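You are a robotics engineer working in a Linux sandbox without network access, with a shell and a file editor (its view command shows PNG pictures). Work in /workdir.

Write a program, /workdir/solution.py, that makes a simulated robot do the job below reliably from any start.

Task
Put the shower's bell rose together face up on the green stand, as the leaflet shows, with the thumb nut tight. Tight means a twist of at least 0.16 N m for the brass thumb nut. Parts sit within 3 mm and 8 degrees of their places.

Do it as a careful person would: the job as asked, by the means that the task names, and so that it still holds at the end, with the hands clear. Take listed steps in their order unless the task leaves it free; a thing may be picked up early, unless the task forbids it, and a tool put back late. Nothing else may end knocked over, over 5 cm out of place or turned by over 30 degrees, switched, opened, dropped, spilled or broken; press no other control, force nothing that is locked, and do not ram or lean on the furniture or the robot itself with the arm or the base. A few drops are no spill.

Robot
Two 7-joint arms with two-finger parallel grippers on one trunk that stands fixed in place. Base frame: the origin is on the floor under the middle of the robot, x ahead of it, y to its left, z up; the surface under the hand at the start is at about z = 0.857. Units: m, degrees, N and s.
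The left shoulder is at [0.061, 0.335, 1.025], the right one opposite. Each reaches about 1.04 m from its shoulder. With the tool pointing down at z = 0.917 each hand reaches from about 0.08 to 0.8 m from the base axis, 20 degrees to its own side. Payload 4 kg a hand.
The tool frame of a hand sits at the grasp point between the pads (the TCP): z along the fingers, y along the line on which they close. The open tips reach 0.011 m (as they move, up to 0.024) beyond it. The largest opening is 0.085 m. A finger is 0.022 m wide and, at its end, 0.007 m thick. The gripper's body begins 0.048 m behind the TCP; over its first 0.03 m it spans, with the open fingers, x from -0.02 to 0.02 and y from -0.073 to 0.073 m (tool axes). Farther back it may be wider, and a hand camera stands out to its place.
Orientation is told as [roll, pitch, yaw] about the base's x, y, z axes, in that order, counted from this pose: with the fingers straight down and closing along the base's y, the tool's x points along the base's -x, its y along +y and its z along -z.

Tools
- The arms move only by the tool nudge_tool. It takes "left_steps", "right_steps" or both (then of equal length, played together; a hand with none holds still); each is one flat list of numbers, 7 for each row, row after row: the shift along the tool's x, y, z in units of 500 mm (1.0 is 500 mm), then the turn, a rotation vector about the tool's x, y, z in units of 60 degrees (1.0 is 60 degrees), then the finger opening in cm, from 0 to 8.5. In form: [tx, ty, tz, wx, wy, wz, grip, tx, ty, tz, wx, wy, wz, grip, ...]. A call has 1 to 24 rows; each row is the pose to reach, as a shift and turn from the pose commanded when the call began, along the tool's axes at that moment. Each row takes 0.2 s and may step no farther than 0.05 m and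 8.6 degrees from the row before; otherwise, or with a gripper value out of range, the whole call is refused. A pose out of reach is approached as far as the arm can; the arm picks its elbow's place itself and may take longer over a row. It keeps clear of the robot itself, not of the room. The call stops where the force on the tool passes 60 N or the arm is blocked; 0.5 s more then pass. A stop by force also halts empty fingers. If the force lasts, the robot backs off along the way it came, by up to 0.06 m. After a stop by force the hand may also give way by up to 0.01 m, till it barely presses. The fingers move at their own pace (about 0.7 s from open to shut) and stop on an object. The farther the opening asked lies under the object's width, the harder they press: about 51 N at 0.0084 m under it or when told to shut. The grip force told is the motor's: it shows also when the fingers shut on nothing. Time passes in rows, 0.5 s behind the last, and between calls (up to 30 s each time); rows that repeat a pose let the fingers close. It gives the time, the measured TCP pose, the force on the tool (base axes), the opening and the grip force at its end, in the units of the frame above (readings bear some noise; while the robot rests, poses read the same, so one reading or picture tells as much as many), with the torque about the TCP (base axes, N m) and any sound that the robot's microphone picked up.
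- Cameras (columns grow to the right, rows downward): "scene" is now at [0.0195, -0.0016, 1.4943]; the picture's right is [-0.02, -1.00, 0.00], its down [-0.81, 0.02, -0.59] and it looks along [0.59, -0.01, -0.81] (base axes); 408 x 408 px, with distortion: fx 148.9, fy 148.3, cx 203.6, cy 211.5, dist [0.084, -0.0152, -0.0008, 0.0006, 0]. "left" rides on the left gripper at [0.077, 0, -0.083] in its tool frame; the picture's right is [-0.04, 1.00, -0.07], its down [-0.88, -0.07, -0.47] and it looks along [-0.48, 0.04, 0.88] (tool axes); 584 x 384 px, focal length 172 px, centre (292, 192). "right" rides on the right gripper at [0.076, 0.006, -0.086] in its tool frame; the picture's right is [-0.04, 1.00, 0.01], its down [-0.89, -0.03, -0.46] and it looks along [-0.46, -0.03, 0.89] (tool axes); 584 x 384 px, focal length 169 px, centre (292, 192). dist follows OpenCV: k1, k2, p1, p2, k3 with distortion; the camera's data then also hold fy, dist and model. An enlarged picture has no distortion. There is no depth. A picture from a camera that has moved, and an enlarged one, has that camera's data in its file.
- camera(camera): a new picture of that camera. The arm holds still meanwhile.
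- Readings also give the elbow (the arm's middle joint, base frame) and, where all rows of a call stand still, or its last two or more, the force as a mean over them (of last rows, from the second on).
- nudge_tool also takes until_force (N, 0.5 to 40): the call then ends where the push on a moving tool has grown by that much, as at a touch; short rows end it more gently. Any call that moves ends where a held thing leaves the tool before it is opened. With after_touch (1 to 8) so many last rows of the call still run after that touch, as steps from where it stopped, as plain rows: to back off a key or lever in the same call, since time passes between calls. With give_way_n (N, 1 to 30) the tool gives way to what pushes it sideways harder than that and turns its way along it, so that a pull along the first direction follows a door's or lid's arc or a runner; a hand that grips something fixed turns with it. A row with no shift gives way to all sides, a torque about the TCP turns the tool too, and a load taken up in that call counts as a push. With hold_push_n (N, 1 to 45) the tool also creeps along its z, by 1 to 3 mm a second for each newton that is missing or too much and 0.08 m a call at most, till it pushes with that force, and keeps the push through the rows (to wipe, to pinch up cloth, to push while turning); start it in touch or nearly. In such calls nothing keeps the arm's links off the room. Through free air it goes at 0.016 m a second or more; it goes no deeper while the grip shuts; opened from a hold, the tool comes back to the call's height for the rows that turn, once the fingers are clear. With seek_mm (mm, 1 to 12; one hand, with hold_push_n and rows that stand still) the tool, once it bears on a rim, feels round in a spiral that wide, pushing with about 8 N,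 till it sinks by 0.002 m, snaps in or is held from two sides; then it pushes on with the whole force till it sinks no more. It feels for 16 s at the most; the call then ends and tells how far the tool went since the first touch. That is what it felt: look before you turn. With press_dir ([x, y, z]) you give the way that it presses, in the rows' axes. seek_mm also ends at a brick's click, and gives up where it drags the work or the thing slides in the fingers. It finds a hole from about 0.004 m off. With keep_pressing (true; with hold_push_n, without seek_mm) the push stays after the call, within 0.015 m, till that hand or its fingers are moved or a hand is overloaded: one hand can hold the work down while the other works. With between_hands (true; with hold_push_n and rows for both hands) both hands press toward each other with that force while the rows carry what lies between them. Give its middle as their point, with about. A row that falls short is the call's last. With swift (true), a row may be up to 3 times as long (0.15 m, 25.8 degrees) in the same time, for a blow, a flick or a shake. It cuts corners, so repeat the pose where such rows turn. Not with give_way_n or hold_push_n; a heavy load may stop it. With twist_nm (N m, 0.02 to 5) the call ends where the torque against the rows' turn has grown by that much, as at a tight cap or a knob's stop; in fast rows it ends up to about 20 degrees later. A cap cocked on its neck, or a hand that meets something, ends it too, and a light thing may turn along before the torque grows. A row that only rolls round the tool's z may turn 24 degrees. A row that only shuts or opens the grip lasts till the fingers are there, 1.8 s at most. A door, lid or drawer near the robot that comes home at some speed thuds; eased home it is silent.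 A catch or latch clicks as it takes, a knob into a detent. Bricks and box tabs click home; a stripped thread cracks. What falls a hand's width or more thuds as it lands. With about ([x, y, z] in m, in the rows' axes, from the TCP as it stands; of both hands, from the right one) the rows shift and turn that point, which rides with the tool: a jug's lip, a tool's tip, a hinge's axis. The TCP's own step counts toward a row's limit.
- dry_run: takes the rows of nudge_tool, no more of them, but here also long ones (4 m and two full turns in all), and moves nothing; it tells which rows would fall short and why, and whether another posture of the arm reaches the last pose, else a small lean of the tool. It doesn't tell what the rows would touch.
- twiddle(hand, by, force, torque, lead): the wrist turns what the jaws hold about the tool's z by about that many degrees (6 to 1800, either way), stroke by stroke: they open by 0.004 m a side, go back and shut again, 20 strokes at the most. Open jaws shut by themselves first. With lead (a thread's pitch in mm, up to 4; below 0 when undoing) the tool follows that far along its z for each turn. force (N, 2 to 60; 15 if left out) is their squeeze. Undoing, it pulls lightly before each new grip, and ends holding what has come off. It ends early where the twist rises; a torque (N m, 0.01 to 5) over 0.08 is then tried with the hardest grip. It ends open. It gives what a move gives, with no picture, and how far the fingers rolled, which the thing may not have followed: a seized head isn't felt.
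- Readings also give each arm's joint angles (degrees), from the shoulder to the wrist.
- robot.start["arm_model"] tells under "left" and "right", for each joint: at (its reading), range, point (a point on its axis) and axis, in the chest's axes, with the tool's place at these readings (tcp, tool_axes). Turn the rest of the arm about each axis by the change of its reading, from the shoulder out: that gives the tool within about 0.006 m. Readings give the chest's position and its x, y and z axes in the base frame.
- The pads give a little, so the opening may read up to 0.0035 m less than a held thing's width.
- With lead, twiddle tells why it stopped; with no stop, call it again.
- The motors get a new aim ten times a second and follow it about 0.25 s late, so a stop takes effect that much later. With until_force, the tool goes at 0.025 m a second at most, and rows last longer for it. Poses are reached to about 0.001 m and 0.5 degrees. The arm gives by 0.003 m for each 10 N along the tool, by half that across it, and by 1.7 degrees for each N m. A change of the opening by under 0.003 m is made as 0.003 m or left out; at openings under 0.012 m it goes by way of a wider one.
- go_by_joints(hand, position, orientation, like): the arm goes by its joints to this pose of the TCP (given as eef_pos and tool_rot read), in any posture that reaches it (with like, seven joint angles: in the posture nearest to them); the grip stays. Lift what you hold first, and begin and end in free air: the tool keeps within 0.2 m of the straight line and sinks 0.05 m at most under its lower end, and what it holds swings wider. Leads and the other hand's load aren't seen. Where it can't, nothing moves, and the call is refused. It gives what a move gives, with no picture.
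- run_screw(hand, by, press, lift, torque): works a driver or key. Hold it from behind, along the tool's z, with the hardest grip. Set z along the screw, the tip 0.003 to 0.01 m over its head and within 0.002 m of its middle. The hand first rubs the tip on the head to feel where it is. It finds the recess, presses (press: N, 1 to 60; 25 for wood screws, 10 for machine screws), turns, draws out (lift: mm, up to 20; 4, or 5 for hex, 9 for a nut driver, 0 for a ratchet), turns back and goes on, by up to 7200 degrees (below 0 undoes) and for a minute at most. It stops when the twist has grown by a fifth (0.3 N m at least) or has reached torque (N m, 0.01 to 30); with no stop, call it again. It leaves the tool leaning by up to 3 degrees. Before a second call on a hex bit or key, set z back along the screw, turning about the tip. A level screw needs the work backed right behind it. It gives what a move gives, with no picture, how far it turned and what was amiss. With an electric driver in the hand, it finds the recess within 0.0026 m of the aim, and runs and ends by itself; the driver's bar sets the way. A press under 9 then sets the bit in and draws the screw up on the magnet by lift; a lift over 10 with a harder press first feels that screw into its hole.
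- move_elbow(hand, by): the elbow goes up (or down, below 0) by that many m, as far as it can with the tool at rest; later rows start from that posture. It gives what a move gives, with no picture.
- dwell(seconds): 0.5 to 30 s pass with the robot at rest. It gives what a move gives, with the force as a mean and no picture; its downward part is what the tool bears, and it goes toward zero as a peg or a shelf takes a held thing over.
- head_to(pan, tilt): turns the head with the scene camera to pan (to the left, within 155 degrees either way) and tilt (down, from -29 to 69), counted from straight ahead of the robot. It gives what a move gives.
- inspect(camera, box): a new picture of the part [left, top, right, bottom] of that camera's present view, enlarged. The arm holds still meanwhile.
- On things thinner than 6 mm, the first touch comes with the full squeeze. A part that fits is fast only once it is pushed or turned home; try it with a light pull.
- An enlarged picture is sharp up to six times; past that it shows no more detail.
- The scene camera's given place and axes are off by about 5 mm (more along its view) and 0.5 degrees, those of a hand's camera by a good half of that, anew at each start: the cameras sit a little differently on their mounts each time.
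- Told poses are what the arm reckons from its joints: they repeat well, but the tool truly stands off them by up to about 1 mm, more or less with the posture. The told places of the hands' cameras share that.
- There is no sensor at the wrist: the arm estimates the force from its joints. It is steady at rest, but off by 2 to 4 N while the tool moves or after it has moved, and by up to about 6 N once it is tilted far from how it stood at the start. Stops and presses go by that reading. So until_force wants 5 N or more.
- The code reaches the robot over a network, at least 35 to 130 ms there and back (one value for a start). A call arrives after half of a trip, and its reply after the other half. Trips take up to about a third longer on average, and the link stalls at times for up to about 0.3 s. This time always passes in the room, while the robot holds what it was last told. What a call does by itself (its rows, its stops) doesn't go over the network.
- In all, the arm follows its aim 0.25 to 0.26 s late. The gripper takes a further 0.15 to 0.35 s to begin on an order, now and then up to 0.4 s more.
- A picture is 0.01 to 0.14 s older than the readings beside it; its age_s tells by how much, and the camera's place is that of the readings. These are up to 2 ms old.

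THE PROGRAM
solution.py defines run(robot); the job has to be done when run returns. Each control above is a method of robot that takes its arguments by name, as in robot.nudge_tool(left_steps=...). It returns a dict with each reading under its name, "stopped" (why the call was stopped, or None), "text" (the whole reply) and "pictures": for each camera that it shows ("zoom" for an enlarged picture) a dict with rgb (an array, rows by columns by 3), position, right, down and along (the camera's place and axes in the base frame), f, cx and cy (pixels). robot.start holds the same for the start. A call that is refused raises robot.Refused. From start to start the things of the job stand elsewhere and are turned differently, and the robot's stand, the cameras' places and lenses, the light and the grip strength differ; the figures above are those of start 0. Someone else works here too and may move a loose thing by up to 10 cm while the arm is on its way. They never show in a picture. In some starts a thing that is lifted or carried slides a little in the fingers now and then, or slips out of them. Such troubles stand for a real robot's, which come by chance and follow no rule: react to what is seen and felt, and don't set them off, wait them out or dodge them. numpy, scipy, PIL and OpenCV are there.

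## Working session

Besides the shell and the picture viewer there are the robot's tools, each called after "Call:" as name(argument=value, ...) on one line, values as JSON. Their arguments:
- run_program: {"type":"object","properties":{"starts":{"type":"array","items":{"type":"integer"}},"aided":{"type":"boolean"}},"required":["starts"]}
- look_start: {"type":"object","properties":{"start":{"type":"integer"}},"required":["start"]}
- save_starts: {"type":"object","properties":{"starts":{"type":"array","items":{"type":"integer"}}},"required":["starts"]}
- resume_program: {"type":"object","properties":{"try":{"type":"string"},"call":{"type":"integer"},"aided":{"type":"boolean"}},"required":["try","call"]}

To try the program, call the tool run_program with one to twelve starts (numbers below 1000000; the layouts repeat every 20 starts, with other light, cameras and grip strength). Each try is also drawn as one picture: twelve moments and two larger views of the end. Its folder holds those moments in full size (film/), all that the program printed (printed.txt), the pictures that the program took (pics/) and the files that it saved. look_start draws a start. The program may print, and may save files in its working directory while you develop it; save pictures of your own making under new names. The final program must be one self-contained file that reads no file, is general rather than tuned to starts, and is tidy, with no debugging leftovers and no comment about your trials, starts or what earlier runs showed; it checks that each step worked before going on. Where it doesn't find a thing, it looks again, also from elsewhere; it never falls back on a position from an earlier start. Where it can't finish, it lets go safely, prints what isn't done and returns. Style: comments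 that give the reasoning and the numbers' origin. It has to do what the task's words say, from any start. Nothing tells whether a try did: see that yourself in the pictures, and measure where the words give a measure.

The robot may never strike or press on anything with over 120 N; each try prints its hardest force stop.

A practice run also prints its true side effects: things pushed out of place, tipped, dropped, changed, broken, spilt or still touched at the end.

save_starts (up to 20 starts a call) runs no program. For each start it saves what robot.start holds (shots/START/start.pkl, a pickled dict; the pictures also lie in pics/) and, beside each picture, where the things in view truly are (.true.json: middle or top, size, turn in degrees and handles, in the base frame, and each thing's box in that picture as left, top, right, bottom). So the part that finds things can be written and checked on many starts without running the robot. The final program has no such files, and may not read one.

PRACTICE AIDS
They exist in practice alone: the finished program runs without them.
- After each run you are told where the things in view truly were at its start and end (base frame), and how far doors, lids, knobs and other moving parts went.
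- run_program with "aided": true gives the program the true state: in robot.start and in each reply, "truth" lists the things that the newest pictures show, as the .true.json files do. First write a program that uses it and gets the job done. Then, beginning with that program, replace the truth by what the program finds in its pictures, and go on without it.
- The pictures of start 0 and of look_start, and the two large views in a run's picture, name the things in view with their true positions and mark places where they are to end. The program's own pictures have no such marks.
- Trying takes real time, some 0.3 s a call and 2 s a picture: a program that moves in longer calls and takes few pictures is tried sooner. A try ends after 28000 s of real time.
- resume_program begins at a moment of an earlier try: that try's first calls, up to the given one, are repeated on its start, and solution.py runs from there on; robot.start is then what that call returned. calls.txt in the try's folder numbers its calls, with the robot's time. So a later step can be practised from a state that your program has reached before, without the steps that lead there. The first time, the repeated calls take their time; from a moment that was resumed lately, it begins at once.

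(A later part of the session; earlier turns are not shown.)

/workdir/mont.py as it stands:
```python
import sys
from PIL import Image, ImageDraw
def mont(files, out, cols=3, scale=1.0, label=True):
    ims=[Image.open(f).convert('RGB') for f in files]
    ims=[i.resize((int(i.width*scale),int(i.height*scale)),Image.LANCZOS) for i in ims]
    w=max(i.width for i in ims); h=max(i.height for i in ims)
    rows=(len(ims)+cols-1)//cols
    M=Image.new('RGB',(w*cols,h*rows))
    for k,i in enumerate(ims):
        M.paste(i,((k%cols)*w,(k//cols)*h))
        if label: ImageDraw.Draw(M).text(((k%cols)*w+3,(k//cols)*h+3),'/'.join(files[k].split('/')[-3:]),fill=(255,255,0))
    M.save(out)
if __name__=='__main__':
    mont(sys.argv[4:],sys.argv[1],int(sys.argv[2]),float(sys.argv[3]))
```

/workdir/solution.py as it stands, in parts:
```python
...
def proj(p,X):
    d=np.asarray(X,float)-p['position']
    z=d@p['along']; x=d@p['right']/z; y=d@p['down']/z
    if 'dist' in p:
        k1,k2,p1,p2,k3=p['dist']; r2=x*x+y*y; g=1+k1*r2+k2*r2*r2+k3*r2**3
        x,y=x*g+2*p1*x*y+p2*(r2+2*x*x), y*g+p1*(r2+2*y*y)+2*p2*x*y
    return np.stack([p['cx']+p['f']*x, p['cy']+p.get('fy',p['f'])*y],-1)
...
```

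Call:
run_program(starts=[0], aided=true)

```text
start 0: the program ran to its end; ended at 66 s after 53 calls; force stops 0; side effects: none; picture: runs/008_start0/film.png
truly, at the start (base frame, m): green holding stand middle [0.469, -0.172, 0.873], turned -157.0 degrees; chrome bell middle [0.492, -0.001, 0.903], turned 131.0 degrees; green flow limiter middle [0.401, -0.011, 0.868], turned -156.0 degrees; yellow grit screen middle [0.401, 0.099, 0.867], turned 52.0 degrees; white spreader disc middle [0.408, 0.166, 0.87], turned -47.0 degrees; black rubber gasket middle [0.46, 0.197, 0.866], turned 100.0 degrees; grey nozzle plate middle [0.481, 0.104, 0.867], turned 40.0 degrees; brass thumb nut middle [0.391, 0.061, 0.871], turned 31.0 degrees; blue parts board middle [0.442, 0.084, 0.863], turned -83.0 degrees; comb middle [0.65, 0.108, 0.86], turned -102.0 degrees; empty bulb box middle [0.675, 0.253, 0.935], turned -94.0 degrees; nail brush middle [0.604, -0.037, 0.872], turned 90.0 degrees; mini shower gel bottle flip top middle [0.619, -0.208, 0.931], turned to -0.0 degrees (shut 0.0, open 150.0); mini shower gel bottle flip top middle [0.62, -0.257, 0.931], turned to -0.0 degrees (shut 0.0, open 150.0); empty soap pack middle [0.642, -0.133, 0.878], turned -65.0 degrees; mini shower gel bottle flip top middle [0.626, -0.307, 0.931], turned to -0.0 degrees (shut 0.0, open 150.0)
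truly, at the end (base frame, m): green holding stand middle [0.469, -0.172, 0.873], turned -157.0 degrees; chrome bell middle [0.492, -0.001, 0.903], turned 131.0 degrees; green flow limiter middle [0.401, -0.011, 0.868], turned -156.0 degrees; yellow grit screen middle [0.401, 0.099, 0.867], turned 52.0 degrees; white spreader disc middle [0.408, 0.166, 0.87], turned -47.0 degrees; black rubber gasket middle [0.46, 0.197, 0.866], turned 100.0 degrees; grey nozzle plate middle [0.481, 0.104, 0.867], turned 40.0 degrees; brass thumb nut middle [0.391, 0.061, 0.871], turned 31.0 degrees; mini shower gel bottle flip top middle [0.619, -0.208, 0.931], turned to -0.0 degrees (shut 0.0, open 150.0); mini shower gel bottle flip top middle [0.62, -0.257, 0.931], turned to -0.0 degrees (shut 0.0, open 150.0); mini shower gel bottle middle [0.619, -0.208, 0.891], turned -85.0 degrees; mini shower gel bottle middle [0.621, -0.257, 0.891], turned -85.0 degrees; mini shower gel bottle flip top middle [0.626, -0.307, 0.931], turned to -0.0 degrees (shut 0.0, open 150.0); empty soap pack middle [0.642, -0.133, 0.878], turned -65.0 degrees; nail brush middle [0.604, -0.037, 0.872], turned 90.0 degrees; mini shower gel bottle middle [0.627, -0.307, 0.891], turned -85.0 degrees
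truly, parts that move: mini shower gel bottle flip top turns from 0 (shut) to 150 (open) degrees: -0 at the start, -0 to -0 on the way, -0 at the end; mini shower gel bottle flip top turns from 0 (shut) to 150 (open) degrees: -0 at the start, -0 to -0 on the way, -0 at the end; mini shower gel bottle flip top turns from 0 (shut) to 150 (open) degrees: -0 at the start, -0 to -0 on the way, -0 at the end
 0, 0, 0]] -> [0. 0. 0.] [0. 0. 0.] []
y [[0, -0.5, 0, 0, 0, 0]] -> [ 0.1 -1.1  0. ] [0. 0. 0.] []
xz [[0.2, 0, 3, 0, 0, 0]] -> [-0.2   0.01  3.7 ] [0. 0. 0.] []
xz [[0.3, 0, 3, 0, 0, 0]] -> [-0.    0.11  3.2 ] [0. 0. 0.] []
xz [[0.5, 0, 3, 0, 0, 0]] -> [0.4  0.31 2.5 ] [0. 0. 0.] []
xz [[-0.2, 0, 3, 0, 0, 0]] -> [0.   0.01 3.  ] [0. 0. 0.] []
xz [[-0.3, 0, 3, 0, 0, 0]] -> [ 0.2  -0.79  3.3 ] [0. 0. 0.] []
xz [[-0.5, 0, 3, 0, 0, 0]] -> [-1.2 -0.1  3.2] [0. 0. 0.] []
outback [[2, 2, -2, 0, 0, 0], [0.2, 0, 0, 0, 0, 0]] -> [ 0.4  0.4 -0.6] [0. 0. 0.] []
outback [[2, 2, -2, 0, 0, 0], [0.3, 0, 0, 0, 0, 0]] -> [ 0.1  0.2 -0.4] [0. 0. 0.] []
outback [[2, 2, -2, 0, 0, 0], [0.5, 0, 0, 0, 0, 0]] -> [1.2 0.1 0.8] [0. 0. 0.] []
outback [[2, 2, -2, 0, 0, 0], [-0.2, 0, 0, 0, 0, 0]] -> [-0.4 -0.3 -0.6] [0. 0. 0.] []
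outback [[2, 2, -2, 0, 0, 0], [-0.3, 0, 0, 0, 0, 0]] -> [-1.   0.3  0.5] [0. 0. 0.] []
outback [[2, 2, -2, 0, 0, 0], [-0.5, 0, 0, 0, 0, 0]] -> [-0.2  0.   0.2] [0. 0. 0.] []
rx [[0, 0, 0, 0.05, 0, 0]] -> [ 0.1  0.  -0. ] [0. 0. 0.] []
rx [[0, 0, 0, 0.1, 0, 0]] -> [0. 0. 0.] [0. 0. 0.] []
rx [[0, 0, 0, 0.2, 0, 0]] -> [0. 0. 0.] [0. 0. 0.] []
rx [[0, 0, 0, 0.3, 0, 0]] -> [ 0.1 -0.2 -0.3] [0.5 0.  0. ] []
rx [[0, 0, 0, 0.7, 0, 0]] -> [ 0.1  0.1 -0.1] [ 0.5  0.  -0. ] []
rx [[0, 0, 0, -0.05, 0, 0]] -> [0. 0. 0.] [0. 0. 0.] []
rx [[0, 0, 0, -0.1, 0, 0]] -> [0. 0. 0.] [0. 0. 0.] []
rx [[0, 0, 0, -0.2, 0, 0]] -> [-0.1 -0.   0. ] [0. 0. 0.] []
rx [[0, 0, 0, -0.3, 0, 0]] -> [ 0.  -0.2  0. ] [-0.5 -0.   0. ] []
rx [[0, 0, 0, -0.7, 0, 0]] -> [ 0.  -0.  -0.1] [-0.5 -0.  -0. ] []
rxz [[0, 0, 0, 0.1, 0, 2]] -> [0.  0.  0.1] [-0.  0.  2.] []
rxz [[0, 0, 0, 0.2, 0, 2]] -> [0. 0. 0.] [-0.   0.   1.8] []
rxz [[0, 0, 0, -0.1, 0, 2]] -> [-0.1   0.01 -0.  ] [-0.   0.   2.3] []
rxz [[0, 0, 0, -0.2, 0, 2]] -> [-0.19  0.12 -0.1 ] [-0.   0.   1.7] []
rx+z [[0, 0, -3, 0.1, 0, 0]] -> [ 0.17 -0.23 -3.2 ] [0. 0. 0.] []
rx+z [[0, 0, -3, 0.2, 0, 0]] -> [-0.09  0.11 -2.3 ] [0. 0. 0.] []
rx+z [[0, 0, -3, -0.1, 0, 0]] -> [-0.01 -0.1  -3.3 ] [0. 0. 0.] []
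rx+z [[0, 0, -3, -0.2, 0, 0]] -> [ 0.07 -0.22 -3.3 ] [0. 0. 0.] []
routback [[0, 0, 0, 1, 1, 1], [0, 0, 0, 0.1, 0, 0]] -> [ 0.39  0.65 -0.  ] [ 0.  -0.1  0.5] []
routback [[0, 0, 0, 1, 1, 1], [0, 0, 0, 0.2, 0, 0]] -> [-0.49  0.07  0.2 ] [ 0.4  0.2 -0.1] []
routback [[0, 0, 0, 1, 1, 1], [0, 0, 0, -0.1, 0, 0]] -> [0.61 0.02 0.3 ] [-0.4 -0.1 -0.1] []
routback [[0, 0, 0, 1, 1, 1], [0, 0, 0, -0.2, 0, 0]] -> [-0.48  0.17 -0.1 ] [-0.2  0.3  0.1] []
```

```bash
cd /workdir; head -30 runs/008_start0/printed.txt
```

```text
right t 3.7 cmd [ 0.47 -0.17  1.  ] at [ 0.47 -0.17  1.  ] [-0.1, 0.0, -89.9] F [-0.3  0.2 -0.3] T [-0.13  0.04  0.03] gap 0.0852 0.2 stop None []
x [[0.1, 0, 0, 0, 0, 0]] -> [ 0.  -0.1 -0.1] [0. 0. 0.] []
x [[0.2, 0, 0, 0, 0, 0]] -> [-0.   0.1 -0. ] [0. 0. 0.] []
x [[0.3, 0, 0, 0, 0, 0]] -> [1.  0.  0.1] [0. 0. 0.] []
x [[0.5, 0, 0, 0, 0, 0]] -> [ 0.  -0.  -0.1] [0. 0. 0.] []
x [[0.7, 0, 0, 0, 0, 0]] -> [1.  0.1 0.1] [0. 0. 0.] []
x [[1.3, 0, 0, 0, 0, 0]] -> [1.  0.1 0.3] [0. 0. 0.] []
x [[-0.1, 0, 0, 0, 0, 0]] -> [ 0.  -0.  -0.1] [0. 0. 0.] []
x [[-0.2, 0, 0, 0, 0, 0]] -> [0. 0. 0.] [0. 0. 0.] []
x [[-0.3, 0, 0, 0, 0, 0]] -> [0. 0. 0.] [0. 0. 0.] []
x [[-0.5, 0, 0, 0, 0, 0]] -> [-1.  -0.1 -0.2] [0. 0. 0.] []
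x [[-0.7, 0, 0, 0, 0, 0]] -> [0. 0. 0.] [0. 0. 0.] []
x [[-1.3, 0, 0, 0, 0, 0]] -> [-1.3  0.3 -1.1] [0. 0. 0.] []
y [[0, 0.2, 0, 0, 0, 0]] -> [0.  0.  0.1] [0. 0. 0.] []
y [[0, 0.3, 0, 0, 0, 0]] -> [0. 0. 0.] [0. 0. 0.] []
y [[0, 0.5, 0, 0, 0, 0]] -> [-0.1  0.7  0.2] [0. 0. 0.] []
y [[0, -0.2, 0, 0, 0, 0]] -> [ 0.  -0.  -0.1] [0. 0. 0.] []
y [[0, -0.3, 0, 0, 0, 0]] -> [0. 0. 0.] [0. 0. 0.] []
y [[0, -0.5, 0, 0, 0, 0]] -> [ 0.1 -1.1  0. ] [0. 0. 0.] []
xz [[0.2, 0, 3, 0, 0, 0]] -> [-0.2   0.01  3.7 ] [0. 0. 0.] []
xz [[0.3, 0, 3, 0, 0, 0]] -> [-0.    0.11  3.2 ] [0. 0. 0.] []
xz [[0.5, 0, 3, 0, 0, 0]] -> [0.4  0.31 2.5 ] [0. 0. 0.] []
xz [[-0.2, 0, 3, 0, 0, 0]] -> [0.   0.01 3.  ] [0. 0. 0.] []
xz [[-0.3, 0, 3, 0, 0, 0]] -> [ 0.2  -0.79  3.3 ] [0. 0. 0.] []
xz [[-0.5, 0, 3, 0, 0, 0]] -> [-1.2 -0.1  3.2] [0. 0. 0.] []
outback [[2, 2, -2, 0, 0, 0], [0.2, 0, 0, 0, 0, 0]] -> [ 0.4  0.4 -0.6] [0. 0. 0.] []
outback [[2, 2, -2, 0, 0, 0], [0.3, 0, 0, 0, 0, 0]] -> [ 0.1  0.2 -0.4] [0. 0. 0.] []
outback [[2, 2, -2, 0, 0, 0], [0.5, 0, 0, 0, 0, 0]] -> [1.2 0.1 0.8] [0. 0. 0.] []
outback [[2, 2, -2, 0, 0, 0], [-0.2, 0, 0, 0, 0, 0]] -> [-0.4 -0.3 -0.6] [0. 0. 0.] []
outback [[2, 2, -2, 0, 0, 0], [-0.3, 0, 0, 0, 0, 0]] -> [-1.   0.3  0.5] [0. 0. 0.] []
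```

```bash
cd /workdir; mkdir -p src; cat > src/a_geom.py <<'EOF'
import cv2
import numpy as np
from scipy.ndimage import gaussian_filter1d
from scipy.optimize import least_squares
from scipy.spatial.transform import Rotation

MM = 0.001
UP = np.array([0.0, 0.0, 1.0])
DOWN_POSE = np.diag([-1.0, 1.0, -1.0])      # the tool's axes at roll = pitch = yaw = 0


def attitude(yaw, pitch=0.0, roll=0.0):
    return Rotation.from_euler("xyz", [roll, pitch, yaw], degrees=True).as_matrix() @ DOWN_POSE


def turn(vector):
    return Rotation.from_rotvec(vector).as_matrix()


def unit(v):
    return v / np.linalg.norm(v, axis=-1, keepdims=True)


def heading(degrees):
    a = np.radians(degrees)
    return np.stack([np.cos(a), np.sin(a), 0 * a], -1)


def lean(axis):
    return np.degrees(np.arccos(np.clip(axis[2], -1, 1)))


class View:
    def __init__(self, picture, tool_pos, tool_axes, error):
        self.rgb = picture["rgb"].astype(np.float32)
        self.f = picture["f"]
        self.centre = np.array([picture["cx"], picture["cy"]]) - 0.5
        self.tool_pos, self.tool_axes = tool_pos, tool_axes
        self.told_pos = np.array(picture["position"], float)
        told = np.stack([picture["right"], picture["down"], picture["along"]], 1)
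        self.told_axes = Rotation.from_matrix(told).as_matrix()
        self.correct(error)

    def correct(self, error):
        self.pos = self.told_pos + self.tool_axes @ error[:3]
        self.axes = turn(self.tool_axes @ error[3:]) @ self.told_axes

    def project(self, points):
        d = (np.asarray(points) - self.pos) @ self.axes
        return d[..., :2] / np.maximum(d[..., 2:], 1e-3) * self.f + self.centre

    def on_plane(self, pixels, point, normal=UP):
        rays = np.concatenate([(pixels - self.centre) / self.f, np.ones_like(pixels[..., :1])], -1) @ self.axes.T
        return self.pos + rays * ((point - self.pos) @ normal / (rays @ normal))[..., None]

    def sample(self, pixels):
        pixels = pixels.astype(np.float32)
        return cv2.remap(self.rgb, pixels[..., 0], pixels[..., 1], cv2.INTER_LINEAR, borderMode=cv2.BORDER_REPLICATE)

    def inside(self, pixels, margin=2):
        return ((pixels > margin) & (pixels < np.array(self.rgb.shape[1::-1]) - 1 - margin)).all(-1)

    def plan(self, centre, half, step):
        n = int(round(half / step))
        g = np.arange(-n, n + 1) * step
        pixels = self.project(np.stack(np.broadcast_arrays(centre[0] + g[:, None], centre[1] + g, centre[2]), -1))
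        return self.sample(pixels), self.inside(pixels)

    def edges(self, points, outward, along, reach, sign):
        at = self.project(points)
        tangent = unit(self.project(points + along * 1e-4) - at)
        normal = tangent[:, ::-1] * [1, -1]
        scale = ((self.project(points + outward * 1e-4) - at) * normal).sum(1) / 1e-4
        normal *= np.sign(scale)[:, None]
        span = max(1.5, reach * np.abs(scale).mean())
        d = np.arange(-span - 3, span + 3.1, 0.25)
        lines = at[:, None] + normal[:, None] * d[:, None]
        profile = sum(self.sample(lines + k * tangent[:, None]) for k in (-1, 0, 1)) / 3
        slope = gaussian_filter1d(profile, 3, axis=1, order=1) * 4
        strength = np.linalg.norm(slope, axis=2) if sign == 0 else sign * slope.sum(2) / 3 ** 0.5
        best = np.where(np.abs(d) <= span, strength, -1).argmax(1).clip(1, len(d) - 2)
        before, peak, after = (strength[np.arange(len(at)), best + k] for k in (-1, 0, 1))
        shift = 0.5 * (before - after) / np.minimum(before - 2 * peak + after, -1e-6)
        found = (peak > 2.5) & (peak >= before) & (peak >= after) & self.inside(at)
        return at + normal * (d[best] + 0.25 * shift.clip(-1, 1))[:, None], found
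EOF
cat > src/x_fit.py <<'EOF'

# radius, height, sign, side
RINGS = {
 'limiter': [(3.45,10.2,1,0),(6.2,10.2,-1,0),(8.4,10.2,1,0)],
 'screen': [(3.45,9.4,1,0),(5.97,9.4,-1,0),(13.2,9.4,1,0),(15.0,9.4,-1,0)],
 'disc': [(3.45,15.1,1,0),(22.0,9.0,-1,0)],
 'gasket': [(22.0,7,-1,1),(22.0,0,-1,-1),(26.9,7,1,-1),(26.9,0,1,1)],
 'plate': [(8.8,9.3,0,0),(26.8,9.3,0,0)],
 'nut': [(10.56,15.6,-1,0)],
 'bell': [(29.4,60,0,-1),(27.6,60,0,0),(24.2,56,0,0)],
 'tip': [(2.05,80,-1,0)],
}
def ring_points(view,foot,axis,ring,n=90):
    r,h,sign,side=ring
    u=unit(np.cross([0,1,0],axis)); v=np.cross(axis,u)
    a=np.arange(n)*2*np.pi/n
    out=np.cos(a)[:,None]*u+np.sin(a)[:,None]*v
    pts=foot+axis*h*MM+out*r*MM
    keep=np.ones(n,bool) if side==0 else side*((view.pos-pts)*out).sum(1)>0.004
    return pts[keep],out[keep],np.cross(axis,out[keep])
def fit_rings(views,rings,foot,axis=UP,free='xyz',reaches=(1.5,0.8,0.4),log=None):
    x=np.r_[foot/MM,axis[:2]/axis[2]*20]; idx=[i for i,c in enumerate('xyzab') if c in free]
    def pose(x): return x[:3]*MM,unit(np.r_[x[3:]/20,1])
    for reach in reaches:
        E=[];tot=0
        for v in views:
            for ring in rings:
                P,N,T=ring_points(v,*pose(x),ring)
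                if len(P)<3: continue
                uv,ok=v.edges(P,N,T,reach*MM,ring[2]); E.append((v,ring,uv[ok])); tot+=len(P)
        def res(y,split=False):
            z=x.copy(); z[idx]=y; f,ax=pose(z); o=[]
            for v,ring,uv in E:
                c=f+ax*ring[1]*MM; o.append(np.linalg.norm(v.on_plane(uv,c,ax)-c,axis=1)/MM-ring[0])
            return o if split else np.concatenate(o)
        x[idx]=least_squares(res,x[idx],loss='cauchy',f_scale=reach/4).x
    q=(abs(res(x[idx]))<0.2).sum()/tot
    if log: print('  fit',log,(x[:3]).round(2),'tilt',np.degrees(x[3:]/20).round(2),'q',round(q,2),[(len(r),round(float(np.median(r)),2) if len(r) else 0) for r in res(x[idx],True)])
    return (*pose(x),q)
def hex_points(c,yaw,af):
    N=heading(yaw+np.repeat(np.arange(6),10)*60.); T=np.cross(UP,N)
    return c+N*af/2+T*np.tile(np.linspace(-.23,.23,10),6)[:,None]*af,N,T
def fit_hex(views,c,yaw,err,calib,reaches=(2.5,1.2,0.5)):
    x=np.r_[c/MM,yaw,err[[0,1,3,4,5]]/MM]; n=9 if calib else 4
    def e(x): return np.r_[x[4:6],0,x[6:9]]*MM
    for reach in reaches:
        E=[]
        for v in views:
            v.correct(e(x))
            for af,sign in ((24.66,1),(40.23,-1)):
                uv,ok=v.edges(*hex_points(x[:3]*MM,x[3],af*MM),reach*MM,sign); E.append((v,af,uv[ok],np.repeat(np.arange(6),10)[ok]))
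        def res(y):
            z=np.r_[y,x[n:]]; o=[]
            for v,af,uv,i in E:
                v.correct(e(z)); o.append(((v.on_plane(uv,z[:3]*MM)/MM-z[:3])*heading(z[3]+i*60.)).sum(1)-af/2)
            return np.concatenate(o)
        x[:n]=least_squares(res,x[:n],loss='soft_l1',f_scale=0.2).x
    print('  hex',x.round(2),'rms',np.std(res(x[:n])).round(3))
    return x[:3]*MM,x[3],e(x)
EOF
cat > src/x_hand.py <<'EOF'

import pickle
np.set_printoptions(precision=4,suppress=True,linewidth=160)
def truth(r,name):
    return next((t for t in r['truth'] if t['name'].endswith(name)),None)
def tip(gap): return np.interp(gap,[0,.012,.021,.030,.044,.058,.065,.085],[.0243,.0243,.0241,.0237,.0219,.0195,.0178,.011])
class Hand:
    def __init__(s,robot,side):
        s.robot=robot; s.side=side; s.take(robot.start); s.sync(); s.grip=round(s.gap*100,1) if s.r[side+'_grip_force']<3 else max(0,s.gap*100-0.9); s.grip=min(s.grip,8.5); s.err=np.zeros(6)
        p=robot.start['pictures'].get(side) or robot.camera(camera=side)['pictures'][side]
        s.pic0={k:p[k] for k in ('f','cx','cy')}; s.mt=s.R.T@(p['position']-s.p); s.mA=s.R.T@np.stack([p['right'],p['down'],p['along']],1)
    def take(s,r,tag=None):
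        s.r=r
        s.p=np.array(r[s.side+'_eef_pos']); a=r[s.side+'_tool_rot']; s.R=attitude(a[2],a[1],a[0]); s.F=np.array(r[s.side+'_force']); s.T=np.array(r[s.side+'_torque']); s.gap=r[s.side+'_finger_gap']
        if tag is not None: print(tag,'t',r['t'],'at',s.p,a,'F',s.F,'T',s.T,'gap',s.gap,r[s.side+'_grip_force'],[l for l in r['text'].split('\n') if not l.startswith(('t:','left_','right_','chest','head pan','left joints','right joints'))])
        return r
    def sync(s): s.cp=s.p.copy(); s.cR=s.R.copy()
    def move(s,p=None,R=None,grip=None,step=0.045,hold=0,astep=8.0,tag=None,**kw):
        p=s.cp if p is None else np.array(p,float); R=s.cR if R is None else R
        if grip is not None: s.grip=float(np.clip(grip,0,8.5))
        while True:
            d=s.cR.T@(p-s.cp); w=Rotation.from_matrix(s.cR.T@R).as_rotvec(degrees=True)
            n=max(1,int(np.ceil(max(np.linalg.norm(d)/step,np.linalg.norm(w)/astep))))
            m=min(n,24-hold)
            rows=[list(d*k/n/0.5)+list(w*k/n/60)+[s.grip] for k in range(1,m+1)]
            if m==n: rows+=[rows[-1]]*hold
            r=s.take(s.robot.nudge_tool(**{s.side+'_steps':[float(v) for row in rows for v in row]},**kw),tag)
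            s.cp=s.cp+s.cR@d*m/n; s.cR=s.cR@Rotation.from_rotvec(w*m/n,degrees=True).as_matrix()
            if r['stopped'] or 'hold_push_n' in kw or 'out of reach' in r['text']:
                if tag is None: s.take(r,'!!')
                s.sync(); break
            if m==n: break
        return r
    def fine(s,p,R,tol=0.55*MM):
        s.move(p,R,hold=1)
        for i in range(4):
            e=p-s.p; w=Rotation.from_matrix(R@s.R.T).as_rotvec(degrees=True)
            if abs(e[:2]).max()<tol and abs(e[2])<0.9*MM and abs(w).max()<0.35: break
            s.cp=s.cp-e*(abs(e)>tol); s.cR=turn(-np.radians(w*(abs(w)>0.35)))@s.cR
            s.move(p,R,hold=1)
        print('   fine',i,((s.p-p)/MM).round(1))
    def look(s,X,size):
        d=(X-s.p-s.R@s.mt)@(s.R@s.mA); k=s.pic0
        u,v=d[:2]/d[2]*k['f']+[k['cx'],k['cy']]
        h=np.clip(size*k['f']*np.linalg.norm(d)/d[2]**2,64,384); w=h*584/384
        u=np.clip(u,w/2,584-w/2); v=np.clip(v,h/2,384-h/2)
        r=s.robot.inspect(camera=s.side,box=[float(u-w/2),float(v-h/2),float(u+w/2),float(v+h/2)]); s.truth=r
        return View(r['pictures']['zoom'],s.p.copy(),s.R.copy(),s.err)
def tr(H,*names):
    for n in names:
        t=truth(H.truth,n)
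        print('   TRUTH',n,t and (t['centre'],t['yaw'],t['tilt'],t['foot_top_z']))
def tpos(r,n):
    t=truth(r,n); return np.r_[t['centre'][:2],t['foot_top_z'][0]]
EOF
cat > e6.py <<'EOF'
def run(robot):
    L=Hand(robot,'left'); H=Hand(robot,'right')
    L.move([0.36,0.40,1.18],attitude(30))
    S=tpos(robot.start,'stand')+UP*0.032; syaw=truth(robot.start,'stand')['yaw']
    V=[]
    for yaw,dx,h in ((-10,0,0.10),(-10,0.06,0.04),(-10,-0.02,0.03),(-90,0,0.10),(-170,0.06,0.04),(-170,-0.02,0.04)):
        R=attitude(yaw); H.move(S+[0,0,h]-R[:,0]*dx,R,hold=3); V.append(H.look(S,0.06))
    S,syaw,H.err=fit_hex(V,S,syaw,H.err,True)
    B=tpos(robot.start,'bell'); byaw=truth(robot.start,'bell')['yaw']
    R=attitude(-90); H.move([H.cp[0],H.cp[1],B[2]+0.13],R); H.move(B+UP*0.12,R,hold=3)
    v=H.look(B+UP*0.06,0.085); B,ax,q=fit_rings([v],RINGS['bell'],B,log='bell'); fit_rings([v],RINGS['tip'],B,free='xy',log='tip')
    H.fine(B+UP*(0.048+tip(0.058)),R); H.move(grip=0,hold=2,tag='grip')
    off=H.R.T@(B-H.p)
    H.move(H.cp+UP*0.05,step=0.01,hold=2,tag='lift')
    v=H.look(H.p+H.R@off+UP*0.06,0.085); tr(H,'bell')
    B2,ax,q=fit_rings([v],RINGS['bell'],H.p+H.R@off,free='xyzab',log='bell in hand'); fit_rings([v],RINGS['tip'],B2,ax,free='xy',log='tip')
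    print('off',off,H.R.T@(B2-H.p))
    d=(syaw-byaw+30)%60-30; R=attitude(-90+d); print('turn',d)
    H.move(S+UP*0.02-R@off,R,step=0.03,hold=2); H.fine(S+UP*0.003-R@off,R)
    pickle.dump((S,syaw,H.err,off),open('state.pkl','wb')); print(repr((S,syaw,H.err,off)))
    v=H.look(H.p+H.R@off+UP*0.06,0.1); tr(H,'bell','stand')
    H.move(H.cp-UP*0.022,step=0.002,until_force=8,tag='down'); print('foot',(H.p+H.R@off-S)/MM)
    v=H.look(H.p+H.R@off+UP*0.06,0.1); tr(H,'bell','stand')
    H.move(hold=2,hold_push_n=10,seek_mm=2,tag='seek'); print('foot',(H.p+H.R@off-S)/MM)
    v=H.look(H.p+H.R@off+UP*0.06,0.1); tr(H,'bell','stand')
    H.move(grip=7.5,hold=2); H.move(H.cp+UP*0.055,hold=2)
    v=H.look(S+UP*0.05,0.1); tr(H,'bell','stand')
    B,ax,q=fit_rings([v],RINGS['bell'],tpos(H.truth,'bell'),log='bell'); fit_rings([v],RINGS['tip'],B,free='xy',log='tip')
EOF
cat > mk.sh <<'EOF'
#!/bin/bash
cat src/a_geom.py src/x_fit.py src/x_hand.py $1 > solution.py
EOF
./mk.sh e6.py
```

```text
(no output)
```

Call:
run_program(starts=[0], aided=true)

```text
start 0: the program ran to its end; ended at 55 s after 31 calls; force stops 0; side effects: none; picture: runs/009_start0/film.png
truly, at the start (base frame, m): green holding stand middle [0.469, -0.172, 0.873], turned -157.0 degrees; chrome bell middle [0.492, -0.001, 0.903], turned 131.0 degrees; green flow limiter middle [0.401, -0.011, 0.868], turned -156.0 degrees; yellow grit screen middle [0.401, 0.099, 0.867], turned 52.0 degrees; white spreader disc middle [0.408, 0.166, 0.87], turned -47.0 degrees; black rubber gasket middle [0.46, 0.197, 0.866], turned 100.0 degrees; grey nozzle plate middle [0.481, 0.104, 0.867], turned 40.0 degrees; brass thumb nut middle [0.391, 0.061, 0.871], turned 31.0 degrees; blue parts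 board middle [0.442, 0.084, 0.863], turned -83.0 degrees; comb middle [0.65, 0.108, 0.86], turned -102.0 degrees; empty bulb box middle [0.675, 0.253, 0.935], turned -94.0 degrees; nail brush middle [0.604, -0.037, 0.872], turned 90.0 degrees; mini shower gel bottle flip top middle [0.619, -0.208, 0.931], turned to -0.0 degrees (shut 0.0, open 150.0); mini shower gel bottle flip top middle [0.62, -0.257, 0.931], turned to -0.0 degrees (shut 0.0, open 150.0); empty soap pack middle [0.642, -0.133, 0.878], turned -65.0 degrees; mini shower gel bottle flip top middle [0.626, -0.307, 0.931], turned to -0.0 degrees (shut 0.0, open 150.0)
truly, at the end (base frame, m): green holding stand middle [0.469, -0.172, 0.873], turned -157.0 degrees; chrome bell middle [0.468, -0.172, 0.917], turned 144.0 degrees; green flow limiter middle [0.401, -0.011, 0.868], turned -156.0 degrees; yellow grit screen middle [0.401, 0.099, 0.867], turned 52.0 degrees; white spreader disc middle [0.408, 0.166, 0.87], turned -47.0 degrees; black rubber gasket middle [0.46, 0.197, 0.866], turned 100.0 degrees; grey nozzle plate middle [0.481, 0.104, 0.867], turned 40.0 degrees; brass thumb nut middle [0.391, 0.061, 0.871], turned 31.0 degrees; mini shower gel bottle flip top middle [0.619, -0.208, 0.931], turned to -0.0 degrees (shut 0.0, open 150.0); mini shower gel bottle flip top middle [0.62, -0.257, 0.931], turned to -0.0 degrees (shut 0.0, open 150.0); mini shower gel bottle middle [0.619, -0.208, 0.891], turned -85.0 degrees; mini shower gel bottle middle [0.621, -0.257, 0.891], turned -85.0 degrees; mini shower gel bottle flip top middle [0.626, -0.307, 0.931], turned to -0.0 degrees (shut 0.0, open 150.0); empty soap pack middle [0.642, -0.133, 0.878], turned -65.0 degrees; nail brush middle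 [0.604, -0.037, 0.872], turned 90.0 degrees; mini shower gel bottle middle [0.627, -0.307, 0.891], turned -85.0 degrees
truly, parts that move: mini shower gel bottle flip top turns from 0 (shut) to 150 (open) degrees: -0 at the start, -0 to -0 on the way, -0 at the end; mini shower gel bottle flip top turns from 0 (shut) to 150 (open) degrees: -0 at the start, -0 to -0 on the way, -0 at the end; mini shower gel bottle flip top turns from 0 (shut) to 150 (open) degrees: -0 at the start, -0 to -0 on the way, -0 at the end; left top bench drawer slides from 0 (shut) to 400 (open) mm: 0 at the start, 0 to 0 on the way, 0 at the end
  hex [ 469.14 -172.8   889.02 -157.32    0.21    0.71   -2.46   -1.12    5.36] rms 0.077
  fit bell [492.56  -1.31 863.68] tilt [0. 0.] q 0.93 [(53, 0.05), (90, -0.06), (90, -0.0)]
  fit tip [492.5   -1.33 863.68] tilt [0. 0.] q 1.0 [(90, 0.07)]
   fine 0 [0.1 0.4 0.3]
grip t 24.7 at [ 0.4927 -0.0009  0.9316] [0.2, -0.1, -89.9] F [-1.   0.7  0. ] T [-0.33 -0.14  0.04] gap 0.0588 49.7 []
lift t 26.9 at [ 0.4926 -0.0007  0.9809] [0.2, -0.1, -89.9] F [-1.   0.5 -1.3] T [-0.26 -0.06 -0.3 ] gap 0.0588 49.7 []
   TRUTH bell ([0.492, -0.001, 0.952], 131.0, 0, [0.912, 0.993])
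  fit bell in hand [492.77  -1.11 912.93] tilt [-0.1   0.14] q 0.87 [(46, 0.05), (90, -0.01), (86, -0.02)]
  fit tip [492.74  -1.21 912.93] tilt [-0.1   0.14] q 1.0 [(90, 0.08)]
off [-0.0003 -0.0004  0.0679] [-0.0003 -0.0001  0.068 ]
turn 11.68404189575358
   fine 1 [-0.5  0.4 -0. ]
(array([ 0.4691, -0.1728,  0.889 ]), np.float64(-157.3159581042464), array([ 0.0002,  0.0007,  0.    , -0.0025, -0.0011,  0.0054]), array([-0.0003, -0.0004,  0.0679]))
   TRUTH bell ([0.468, -0.172, 0.932], 142.0, 0, [0.891, 0.972])
   TRUTH stand ([0.469, -0.172, 0.873], -157.0, 0, [0.857, 0.889])
down t 34.0 at [ 0.4692 -0.1718  0.9455] [0.0, 0.2, -78.3] F [-0.8  1.   0.9] T [-0.09 -0.04 -0.03] gap 0.0588 49.7 ["stopped in row 12 (right hand): the force on the tool changed by as much as was asked; the commanded pose now lies on the row's line, as far along as the tool got"]
foot [ -0.2983   0.8722 -11.4364]
   TRUTH bell ([0.468, -0.172, 0.917], 142.0, 0, [0.877, 0.957])
   TRUTH stand ([0.469, -0.172, 0.873], -157.0, 0, [0.857, 0.889])
seek t 51.1 at [ 0.4687 -0.1719  0.9453] [0.4, -0.1, -78.4] F [-1.9 -2.   7.3] T [ 0.   -0.38 -0.11] gap 0.0584 49.0 ['the right tool went since the first touch: [-0.0005, -0.0002, -0.0002]']
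foot [ -0.2625   0.5198 -11.6362]
   TRUTH bell ([0.468, -0.172, 0.917], 144.0, 0, [0.877, 0.957])
   TRUTH stand ([0.469, -0.172, 0.873], -157.0, 0, [0.857, 0.889])
   TRUTH bell ([0.468, -0.172, 0.917], 144.0, 0, [0.877, 0.957])
   TRUTH stand ([0.469, -0.172, 0.873], -157.0, 0, [0.857, 0.889])
  fit bell [ 468.79 -172.48  877.65] tilt [0. 0.] q 0.99 [(54, 0.05), (90, -0.07), (90, -0.01)]
  fit tip [ 468.71 -172.52  877.65] tilt [0. 0.] q 1.0 [(90, 0.07)]
```

```bash
cd /workdir; tail -4 runs/009_start0/calls.txt | cut -c1-200; cat > e7.py <<'EOF'
P0={'limiter':(0.401,-0.011),'screen':(0.401,0.099),'disc':(0.408,0.166),'gasket':(0.46,0.197),'plate':(0.481,0.104),'nut':(0.391,0.061)}
SPEC={'limiter':(21.4,10.2,2,-90,58),'screen':(30,9.4,2,-90,59),'disc':(44,9,2,-45,59.5),'gasket':(53.8,7,3.2,-150,57.5),'plate':(58.8,9.3,2,-135,62),'nut':(24,15.6,7,-90,76)}
def run(robot):
    H=Hand(robot,'right'); H.err=np.array([ 0.00021,  0.00071,  0.    , -0.00246, -0.00112,  0.00536])
    B=np.array([0.46875,-0.1725,0.8775])
    for n in NAMES:
        dia,ht,low,yaw,rel=SPEC[n]; R=attitude(yaw); X=np.r_[P0[n],0.8635]
        H.move([H.cp[0],H.cp[1],1.01]); H.move([X[0],X[1],0.99],R,grip=dia/10+1.0); H.move(X+UP*0.06,hold=3)
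        v=H.look(X,dia*MM*1.4); X,ax,q=fit_rings([v],RINGS[n],X,log=n)
        H.fine(X+UP*(low*MM+tip(dia*MM)),R)
        H.move(grip=dia/10-(0.2 if n=='gasket' else 0.5),hold=3,tag='grip'); off=H.R.T@(X-H.p)
        H.move(H.cp+UP*0.03,step=0.01); H.move([H.cp[0],H.cp[1],0.99],step=0.03); R=attitude(-90)
        H.move(B+UP*0.12-R@off,R,step=0.03,hold=3)
        v=H.look(H.p+H.R@off+UP*ht*MM,dia*MM*1.4); tr(H,n)
        X2,ax,q=fit_rings([v],RINGS[n],H.p+H.R@off,free='xyzab',log='in hand'); X2,ax,q=fit_rings([v],RINGS[n],H.p+H.R@off,free='xyz',log='in hand')
        print('off',off/MM,H.R.T@(X2-H.p)/MM); off=H.R.T@(X2-H.p)
        v=H.look(B+UP*0.07,0.09); tr(H,'bell'); B,ax,q=fit_rings([v],RINGS['tip'],B,free='xy',log='tip')
        H.move(B+UP*0.09-R@off,R); H.fine(B+UP*0.083-R@off,R)
        H.move(B+UP*rel*MM-R@off,step=0.002,until_force=6,tag='down'); print('foot',(H.p+H.R@off-B)/MM)
        v=H.look(B+UP*0.07,0.08); tr(H,n,'bell')
        if n=='nut':
            H.take(robot.twiddle(hand='right',by=1800,force=15,torque=0.22,lead=1.0),'twiddle'); H.sync(); H.grip=H.gap*100
            v=H.look(B+UP*0.07,0.08); tr(H,n,'bell','stand')
        H.move(grip=dia/10+0.4,hold=3,tag='open'); H.move(H.cp+UP*0.05,step=0.02,hold=2)
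        v=H.look(B+UP*0.06,0.08); tr(H,n,'bell')
NAMES=['limiter','screen','disc','gasket','plate','nut']
EOF
./mk.sh e7.py
```

```text
28 51.2 s inspect
29 53.2 s nudge_tool
30 54.6 s nudge_tool
31 54.6 s inspect
```

Call:
resume_program(try="009_start0", call=30, aided=true)

```text
start 0: the program ran to its end; ended at 261 s after 120 calls; force stops 0; side effects: none; picture: runs/010_start0/film.png
truly, at the start (base frame, m): green holding stand middle [0.469, -0.172, 0.873], turned -157.0 degrees; chrome bell middle [0.492, -0.001, 0.903], turned 131.0 degrees; green flow limiter middle [0.401, -0.011, 0.868], turned -156.0 degrees; yellow grit screen middle [0.401, 0.099, 0.867], turned 52.0 degrees; white spreader disc middle [0.408, 0.166, 0.87], turned -47.0 degrees; black rubber gasket middle [0.46, 0.197, 0.866], turned 100.0 degrees; grey nozzle plate middle [0.481, 0.104, 0.867], turned 40.0 degrees; brass thumb nut middle [0.391, 0.061, 0.871], turned 31.0 degrees; blue parts board middle [0.442, 0.084, 0.863], turned -83.0 degrees; comb middle [0.65, 0.108, 0.86], turned -102.0 degrees; empty bulb box middle [0.675, 0.253, 0.935], turned -94.0 degrees; nail brush middle [0.604, -0.037, 0.872], turned 90.0 degrees; mini shower gel bottle flip top middle [0.619, -0.208, 0.931], turned to -0.0 degrees (shut 0.0, open 150.0); mini shower gel bottle flip top middle [0.62, -0.257, 0.931], turned to -0.0 degrees (shut 0.0, open 150.0); empty soap pack middle [0.642, -0.133, 0.878], turned -65.0 degrees; mini shower gel bottle flip top middle [0.626, -0.307, 0.931], turned to -0.0 degrees (shut 0.0, open 150.0)
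truly, at the end (base frame, m): green holding stand middle [0.469, -0.172, 0.873], turned -157.0 degrees; chrome bell middle [0.469, -0.172, 0.917], turned 140.0 degrees; green flow limiter middle [0.468, -0.172, 0.91], turned -160.0 degrees; yellow grit screen middle [0.468, -0.172, 0.919], turned 48.0 degrees; white spreader disc middle [0.408, 0.165, 0.87], turned -45.0 degrees; black rubber gasket middle [0.461, 0.199, 0.866], turned 100.0 degrees; grey nozzle plate middle [0.469, -0.173, 0.941], turned 84.0 degrees; brass thumb nut middle [0.469, -0.172, 0.96], turned 115.0 degrees; mini shower gel bottle flip top middle [0.619, -0.208, 0.931], turned to -0.0 degrees (shut 0.0, open 150.0); mini shower gel bottle flip top middle [0.62, -0.257, 0.931], turned to -0.0 degrees (shut 0.0, open 150.0); mini shower gel bottle middle [0.619, -0.208, 0.891], turned -85.0 degrees; mini shower gel bottle middle [0.621, -0.257, 0.891], turned -85.0 degrees; mini shower gel bottle flip top middle [0.626, -0.307, 0.931], turned to -0.0 degrees (shut 0.0, open 150.0); empty soap pack middle [0.642, -0.133, 0.878], turned -65.0 degrees; nail brush middle [0.604, -0.037, 0.872], turned 90.0 degrees; mini shower gel bottle middle [0.627, -0.307, 0.891], turned -85.0 degrees
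truly, parts that move: mini shower gel bottle flip top turns from 0 (shut) to 150 (open) degrees: -0 at the start, -0 to -0 on the way, -0 at the end; mini shower gel bottle flip top turns from 0 (shut) to 150 (open) degrees: -0 at the start, -0 to -0 on the way, -0 at the end; mini shower gel bottle flip top turns from 0 (shut) to 150 (open) degrees: -0 at the start, -0 to -0 on the way, -0 at the end; left top bench drawer slides from 0 (shut) to 400 (open) mm: 0 at the start, 0 to 0 on the way, 0 at the end; mini shower gel bottle flip top turns from 0 (shut) to 150 (open) degrees: -0 at the start, -0 to -0 on the way, -0 at the end
UTH plate ([0.468, -0.172, 1.002], 87.0, 0, [0.997, 1.006])
  fit in hand [ 468.61 -172.2   997.77] tilt [-0.33 -0.19] q 0.8 [(90, 0.13), (87, -0.03)]
  fit in hand [ 468.58 -172.39  997.55] tilt [0. 0.] q 0.77 [(90, 0.1), (87, -0.04)]
off [ 0.3393  0.0507 21.3914] [ 0.7482 -0.0578 21.4466]
   TRUTH bell ([0.468, -0.172, 0.917], 144.0, 0, [0.877, 0.957])
  fit tip [ 469.56 -172.94  877.5 ] tilt [0. 0.] q 0.34 [(46, 0.01)]
   fine 0 [-0.2 -0.1 -0.1]
down t 167.0 at [ 0.4694 -0.1734  0.9604] [0.1, 0.0, -90.2] F [-0.9  0.8  0.5] T [-0.19 -0.04 -0.02] gap 0.0584 18.5 []
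foot [-0.1811  0.2847 61.4533]
   TRUTH plate ([0.469, -0.173, 0.943], 87.0, 0, [0.939, 0.948])
   TRUTH bell ([0.468, -0.172, 0.917], 144.0, 0, [0.877, 0.957])
open t 168.9 at [ 0.4694 -0.1735  0.9605] [0.1, -0.1, -90.2] F [-1.   1.1  0.6] T [-0.39 -0.23  0.01] gap 0.0628 0.2 []
   TRUTH plate ([0.469, -0.173, 0.941], 88.0, 0, [0.937, 0.946])
   TRUTH bell ([0.468, -0.172, 0.917], 144.0, 0, [0.877, 0.957])
  fit nut [391.99  61.02 863.33] tilt [0. 0.] q 0.99 [(89, 0.0)]
   fine 2 [-0.5 -0.3  0.1]
grip t 180.9 at [0.3915 0.0607 0.8944] [0.1, 0.0, -90.2] F [-1.9  0.9 -0.5] T [-0.34 -0.47 -0.04] gap 0.024 21.6 []
   TRUTH nut ([0.468, -0.173, 1.006], 31.0, 0, [0.998, 1.013])
  fit in hand [ 468.53 -173.23  997.65] tilt [ 0.15 -0.11] q 0.94 [(90, 0.0)]
  fit in hand [ 468.56 -173.3   997.6 ] tilt [0. 0.] q 0.94 [(90, 0.0)]
off [ 0.3235  0.439  31.0742] [ 0.0545  0.0052 31.6041]
   TRUTH bell ([0.468, -0.172, 0.917], 144.0, 0, [0.877, 0.957])
  fit tip [ 468.88 -172.3   877.5 ] tilt [0. 0.] q 1.0 [(90, 0.03)]
   fine 0 [0.1 0.4 0.3]
down t 189.6 at [ 0.4689 -0.1726  0.9862] [0.1, -0.1, -90.2] F [-1.  -1.   0.8] T [-0.04 -0.06 -0.01] gap 0.024 21.7 []
foot [ 0.0793 -0.3003 77.0959]
   TRUTH nut ([0.468, -0.172, 0.963], 31.0, 0, [0.955, 0.97])
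   TRUTH bell ([0.468, -0.172, 0.917], 144.0, 0, [0.877, 0.957])
twiddle t 257.2 at [ 0.4682 -0.1726  0.9846] [0.8, -0.6, -10.1] F [-1.3  1.4 -0.1] T [-0.28 -0.22 -0.09] gap 0.0356 0.0 ['fingers rolled: 1000.0', 'strokes: 6']
   TRUTH nut ([0.469, -0.172, 0.96], 115.0, 0, [0.952, 0.968])
   TRUTH bell ([0.469, -0.172, 0.917], 140.0, 0, [0.877, 0.957])
   TRUTH stand ([0.469, -0.172, 0.873], -157.0, 0, [0.857, 0.889])
open t 259.2 at [ 0.4682 -0.1726  0.9846] [0.8, -0.6, -10.1] F [-1.1  1.5 -0.2] T [-0.3  -0.19 -0.09] gap 0.0284 0.0 []
   TRUTH nut ([0.469, -0.172, 0.96], 115.0, 0, [0.952, 0.968])
   TRUTH bell ([0.469, -0.172, 0.917], 140.0, 0, [0.877, 0.957])
```

```bash
cd /workdir; head -62 runs/010_start0/printed.txt | cut -c1-200 | grep -v 'TRUTH bell'; python3 mont.py /tmp/m.png 6 0.54 $(ls runs/010_start0/pics/*_zoom.png | tail -31 | head -30)
```

```text
  fit limiter [401.33 -11.06 863.  ] tilt [0. 0.] q 1.0 [(90, -0.0), (90, 0.0), (90, -0.0)]
   fine 0 [-0.3  0.1 -0.5]
grip t 61.2 at [ 0.4009 -0.011   0.8888] [0.0, 0.0, -89.7] F [-0.2  0.1  0.7] T [-0.21 -0.16  0.01] gap 0.022 24.6 []
   TRUTH limiter ([0.468, -0.172, 1.003], -156.0, 0, [0.997, 1.008])
  fit in hand [ 467.96 -172.22  997.42] tilt [-0.07  0.  ] q 0.97 [(90, 0.01), (90, -0.05), (90, 0.03)]
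  fit in hand [ 467.95 -172.22  997.42] tilt [0. 0.] q 0.97 [(86, 0.02), (90, -0.05), (90, 0.03)]
off [-0.0664  0.4253 25.8046] [ 0.3265 -0.2488 25.8755]
  fit tip [ 468.85 -172.69  877.5 ] tilt [0. 0.] q 1.0 [(90, 0.09)]
   fine 0 [ 0.  -0.3 -0.5]
down t 71.4 at [ 0.4687 -0.1726  0.9614] [0.0, -0.1, -89.7] F [-0.8  0.5  0.2] T [-0.04 -0.08 -0.02] gap 0.022 25.0 []
foot [-0.3998  0.37   58.0239]
   TRUTH limiter ([0.468, -0.172, 0.94], -156.0, 0, [0.935, 0.945])
open t 73.2 at [ 0.4686 -0.1726  0.9615] [0.0, -0.1, -89.7] F [-0.9  0.5  0.4] T [-0.05 -0.08 -0.03] gap 0.0248 0.1 []
   TRUTH limiter ([0.468, -0.172, 0.91], -156.0, 0, [0.905, 0.915])
  fit screen [402.1   99.5  863.19] tilt [0. 0.] q 1.0 [(90, -0.01), (90, -0.02), (90, -0.03), (90, 0.04)]
   fine 1 [0.4 0.2 0.1]
grip t 84.6 at [0.4025 0.0997 0.8889] [0.0, 0.0, -89.7] F [-1.8  0.3  0.5] T [-0.13 -0.21 -0.05] gap 0.0296 19.7 []
   TRUTH screen ([0.47, -0.172, 1.002], 52.0, 0, [0.997, 1.006])
  fit in hand [ 470.44 -172.47  996.98] tilt [0.06 0.12] q 0.8 [(87, 0.03), (74, -0.07), (72, -0.0), (69, 0.01)]
  fit in hand [ 470.46 -172.37  997.1 ] tilt [0. 0.] q 0.8 [(87, 0.03), (74, -0.07), (71, -0.0), (69, 0.01)]
off [-0.1976 -0.3963 25.7055] [-0.0188 -0.1979 26.1037]
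  fit tip [ 468.93 -172.56  877.5 ] tilt [0. 0.] q 1.0 [(90, 0.09)]
   fine 1 [-0.  -0.5  0.1]
down t 96.3 at [ 0.4688 -0.1727  0.9629] [-0.1, -0.1, -89.7] F [-1.4 -0.4  0.4] T [ 0.03 -0.13 -0.01] gap 0.0296 20.1 []
foot [-0.3765 -0.2048 59.2967]
   TRUTH screen ([0.468, -0.173, 0.941], 52.0, 0, [0.937, 0.946])
open t 98.1 at [ 0.4688 -0.1727  0.9628] [-0.1, -0.1, -89.7] F [-1.4 -0.4  0.6] T [ 0.05 -0.14  0.  ] gap 0.034 0.0 []
   TRUTH screen ([0.468, -0.172, 0.919], 52.0, 0, [0.915, 0.924])
  fit disc [408.15 165.89 863.5 ] tilt [0. 0.] q 1.0 [(90, 0.01), (90, -0.0)]
   fine 3 [0.3 0.5 0.1]
grip t 110.2 at [0.4085 0.1664 0.8875] [-0.1, 0.0, -44.8] F [-2.2  0.4 -0.3] T [-0.24 -0.38 -0.1 ] gap 0.0428 17.0 []
!! t 112.8 at [0.4084 0.1664 0.9902] [0.0, 0.0, -44.8] F [-0.4  0.6  0.3] T [-0.19 -0.05 -0.2 ] gap 0.0388 0.1 ['stopped in row 3 (right hand): the held thing left the tool; the commanded pose is now 
   TRUTH disc ([0.408, 0.165, 0.87], -45.0, 0, [0.863, 0.878])
  fit in hand [ 469.01 -172.01  998.45] tilt [-0.46 -0.55] q 0.2 [(18, 0.02), (32, 0.0)]
  fit in hand [ 468.93 -172.4   998.04] tilt [0. 0.] q 0.18 [(19, 0.07), (35, -0.04)]
off [-0.1146 -0.5689 24.0058] [-0.1588 -0.4068 23.1577]
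  fit tip [ 468.76 -172.82  877.5 ] tilt [0. 0.] q 1.0 [(90, 0.09)]
   fine 0 [ 0.2 -0.3 -0.3]
down t 121.5 at [ 0.4689 -0.1724  0.9593] [0.1, -0.1, -89.9] F [-2.5  0.   1.2] T [-0.04 -0.42  0.28] gap 0.0388 0.1 []
foot [-0.2261  0.2183 58.6419]
   TRUTH disc ([0.408, 0.165, 0.87], -45.0, 0, [0.863, 0.878])
open t 123.3 at [ 0.4688 -0.1725  0.9594] [0.1, -0.1, -89.9] F [-2.4 -0.2  1.2] T [-0.04 -0.36  0.29] gap 0.048 0.1 []
   TRUTH disc ([0.408, 0.165, 0.87], -45.0, 0, [0.863, 0.878])
  fit gasket [461.59 198.3  863.1 ] tilt [0. 0.] q 0.47 [(4, -0.08), (14, 0.45), (54, 0.0), (27, -0.03)]
   fine 0 [-0.4 -0.2 -0.3]
grip t 132.7 at [0.4616 0.1977 0.8862] [-0.1, -0.1, -150.1] F [-0.8  0.6  1.4] T [-0.25 -0.16 -0.06] gap 0.052 0.1 []
   TRUTH gasket ([0.461, 0.199, 0.866], 100.0, 0, [0.863, 0.87])
  fit in hand [ 468.66 -172.97  996.93] tilt [ 4.94 -0.53] q 0.1 [(7, 0.05), (9, -0.0), (2, 0.06), (10, -0.02)]
  fit in hand [ 468.98 -172.68  998.2 ] tilt [0. 0.] q 0.08 [(2, -0.19), (8, -0.0), (1, 0.26), (8, 0.02)]
off [ 0.3353 -0.4845 23.0976] [ 0.7625 -0.4568 22.2978]
  fit tip [ 468.77 -172.71  877.5 ] tilt [0. 0.] q 1.0 [(90, 0.08)]
   fine 0 [-0.2  0.1 -0.3]
```

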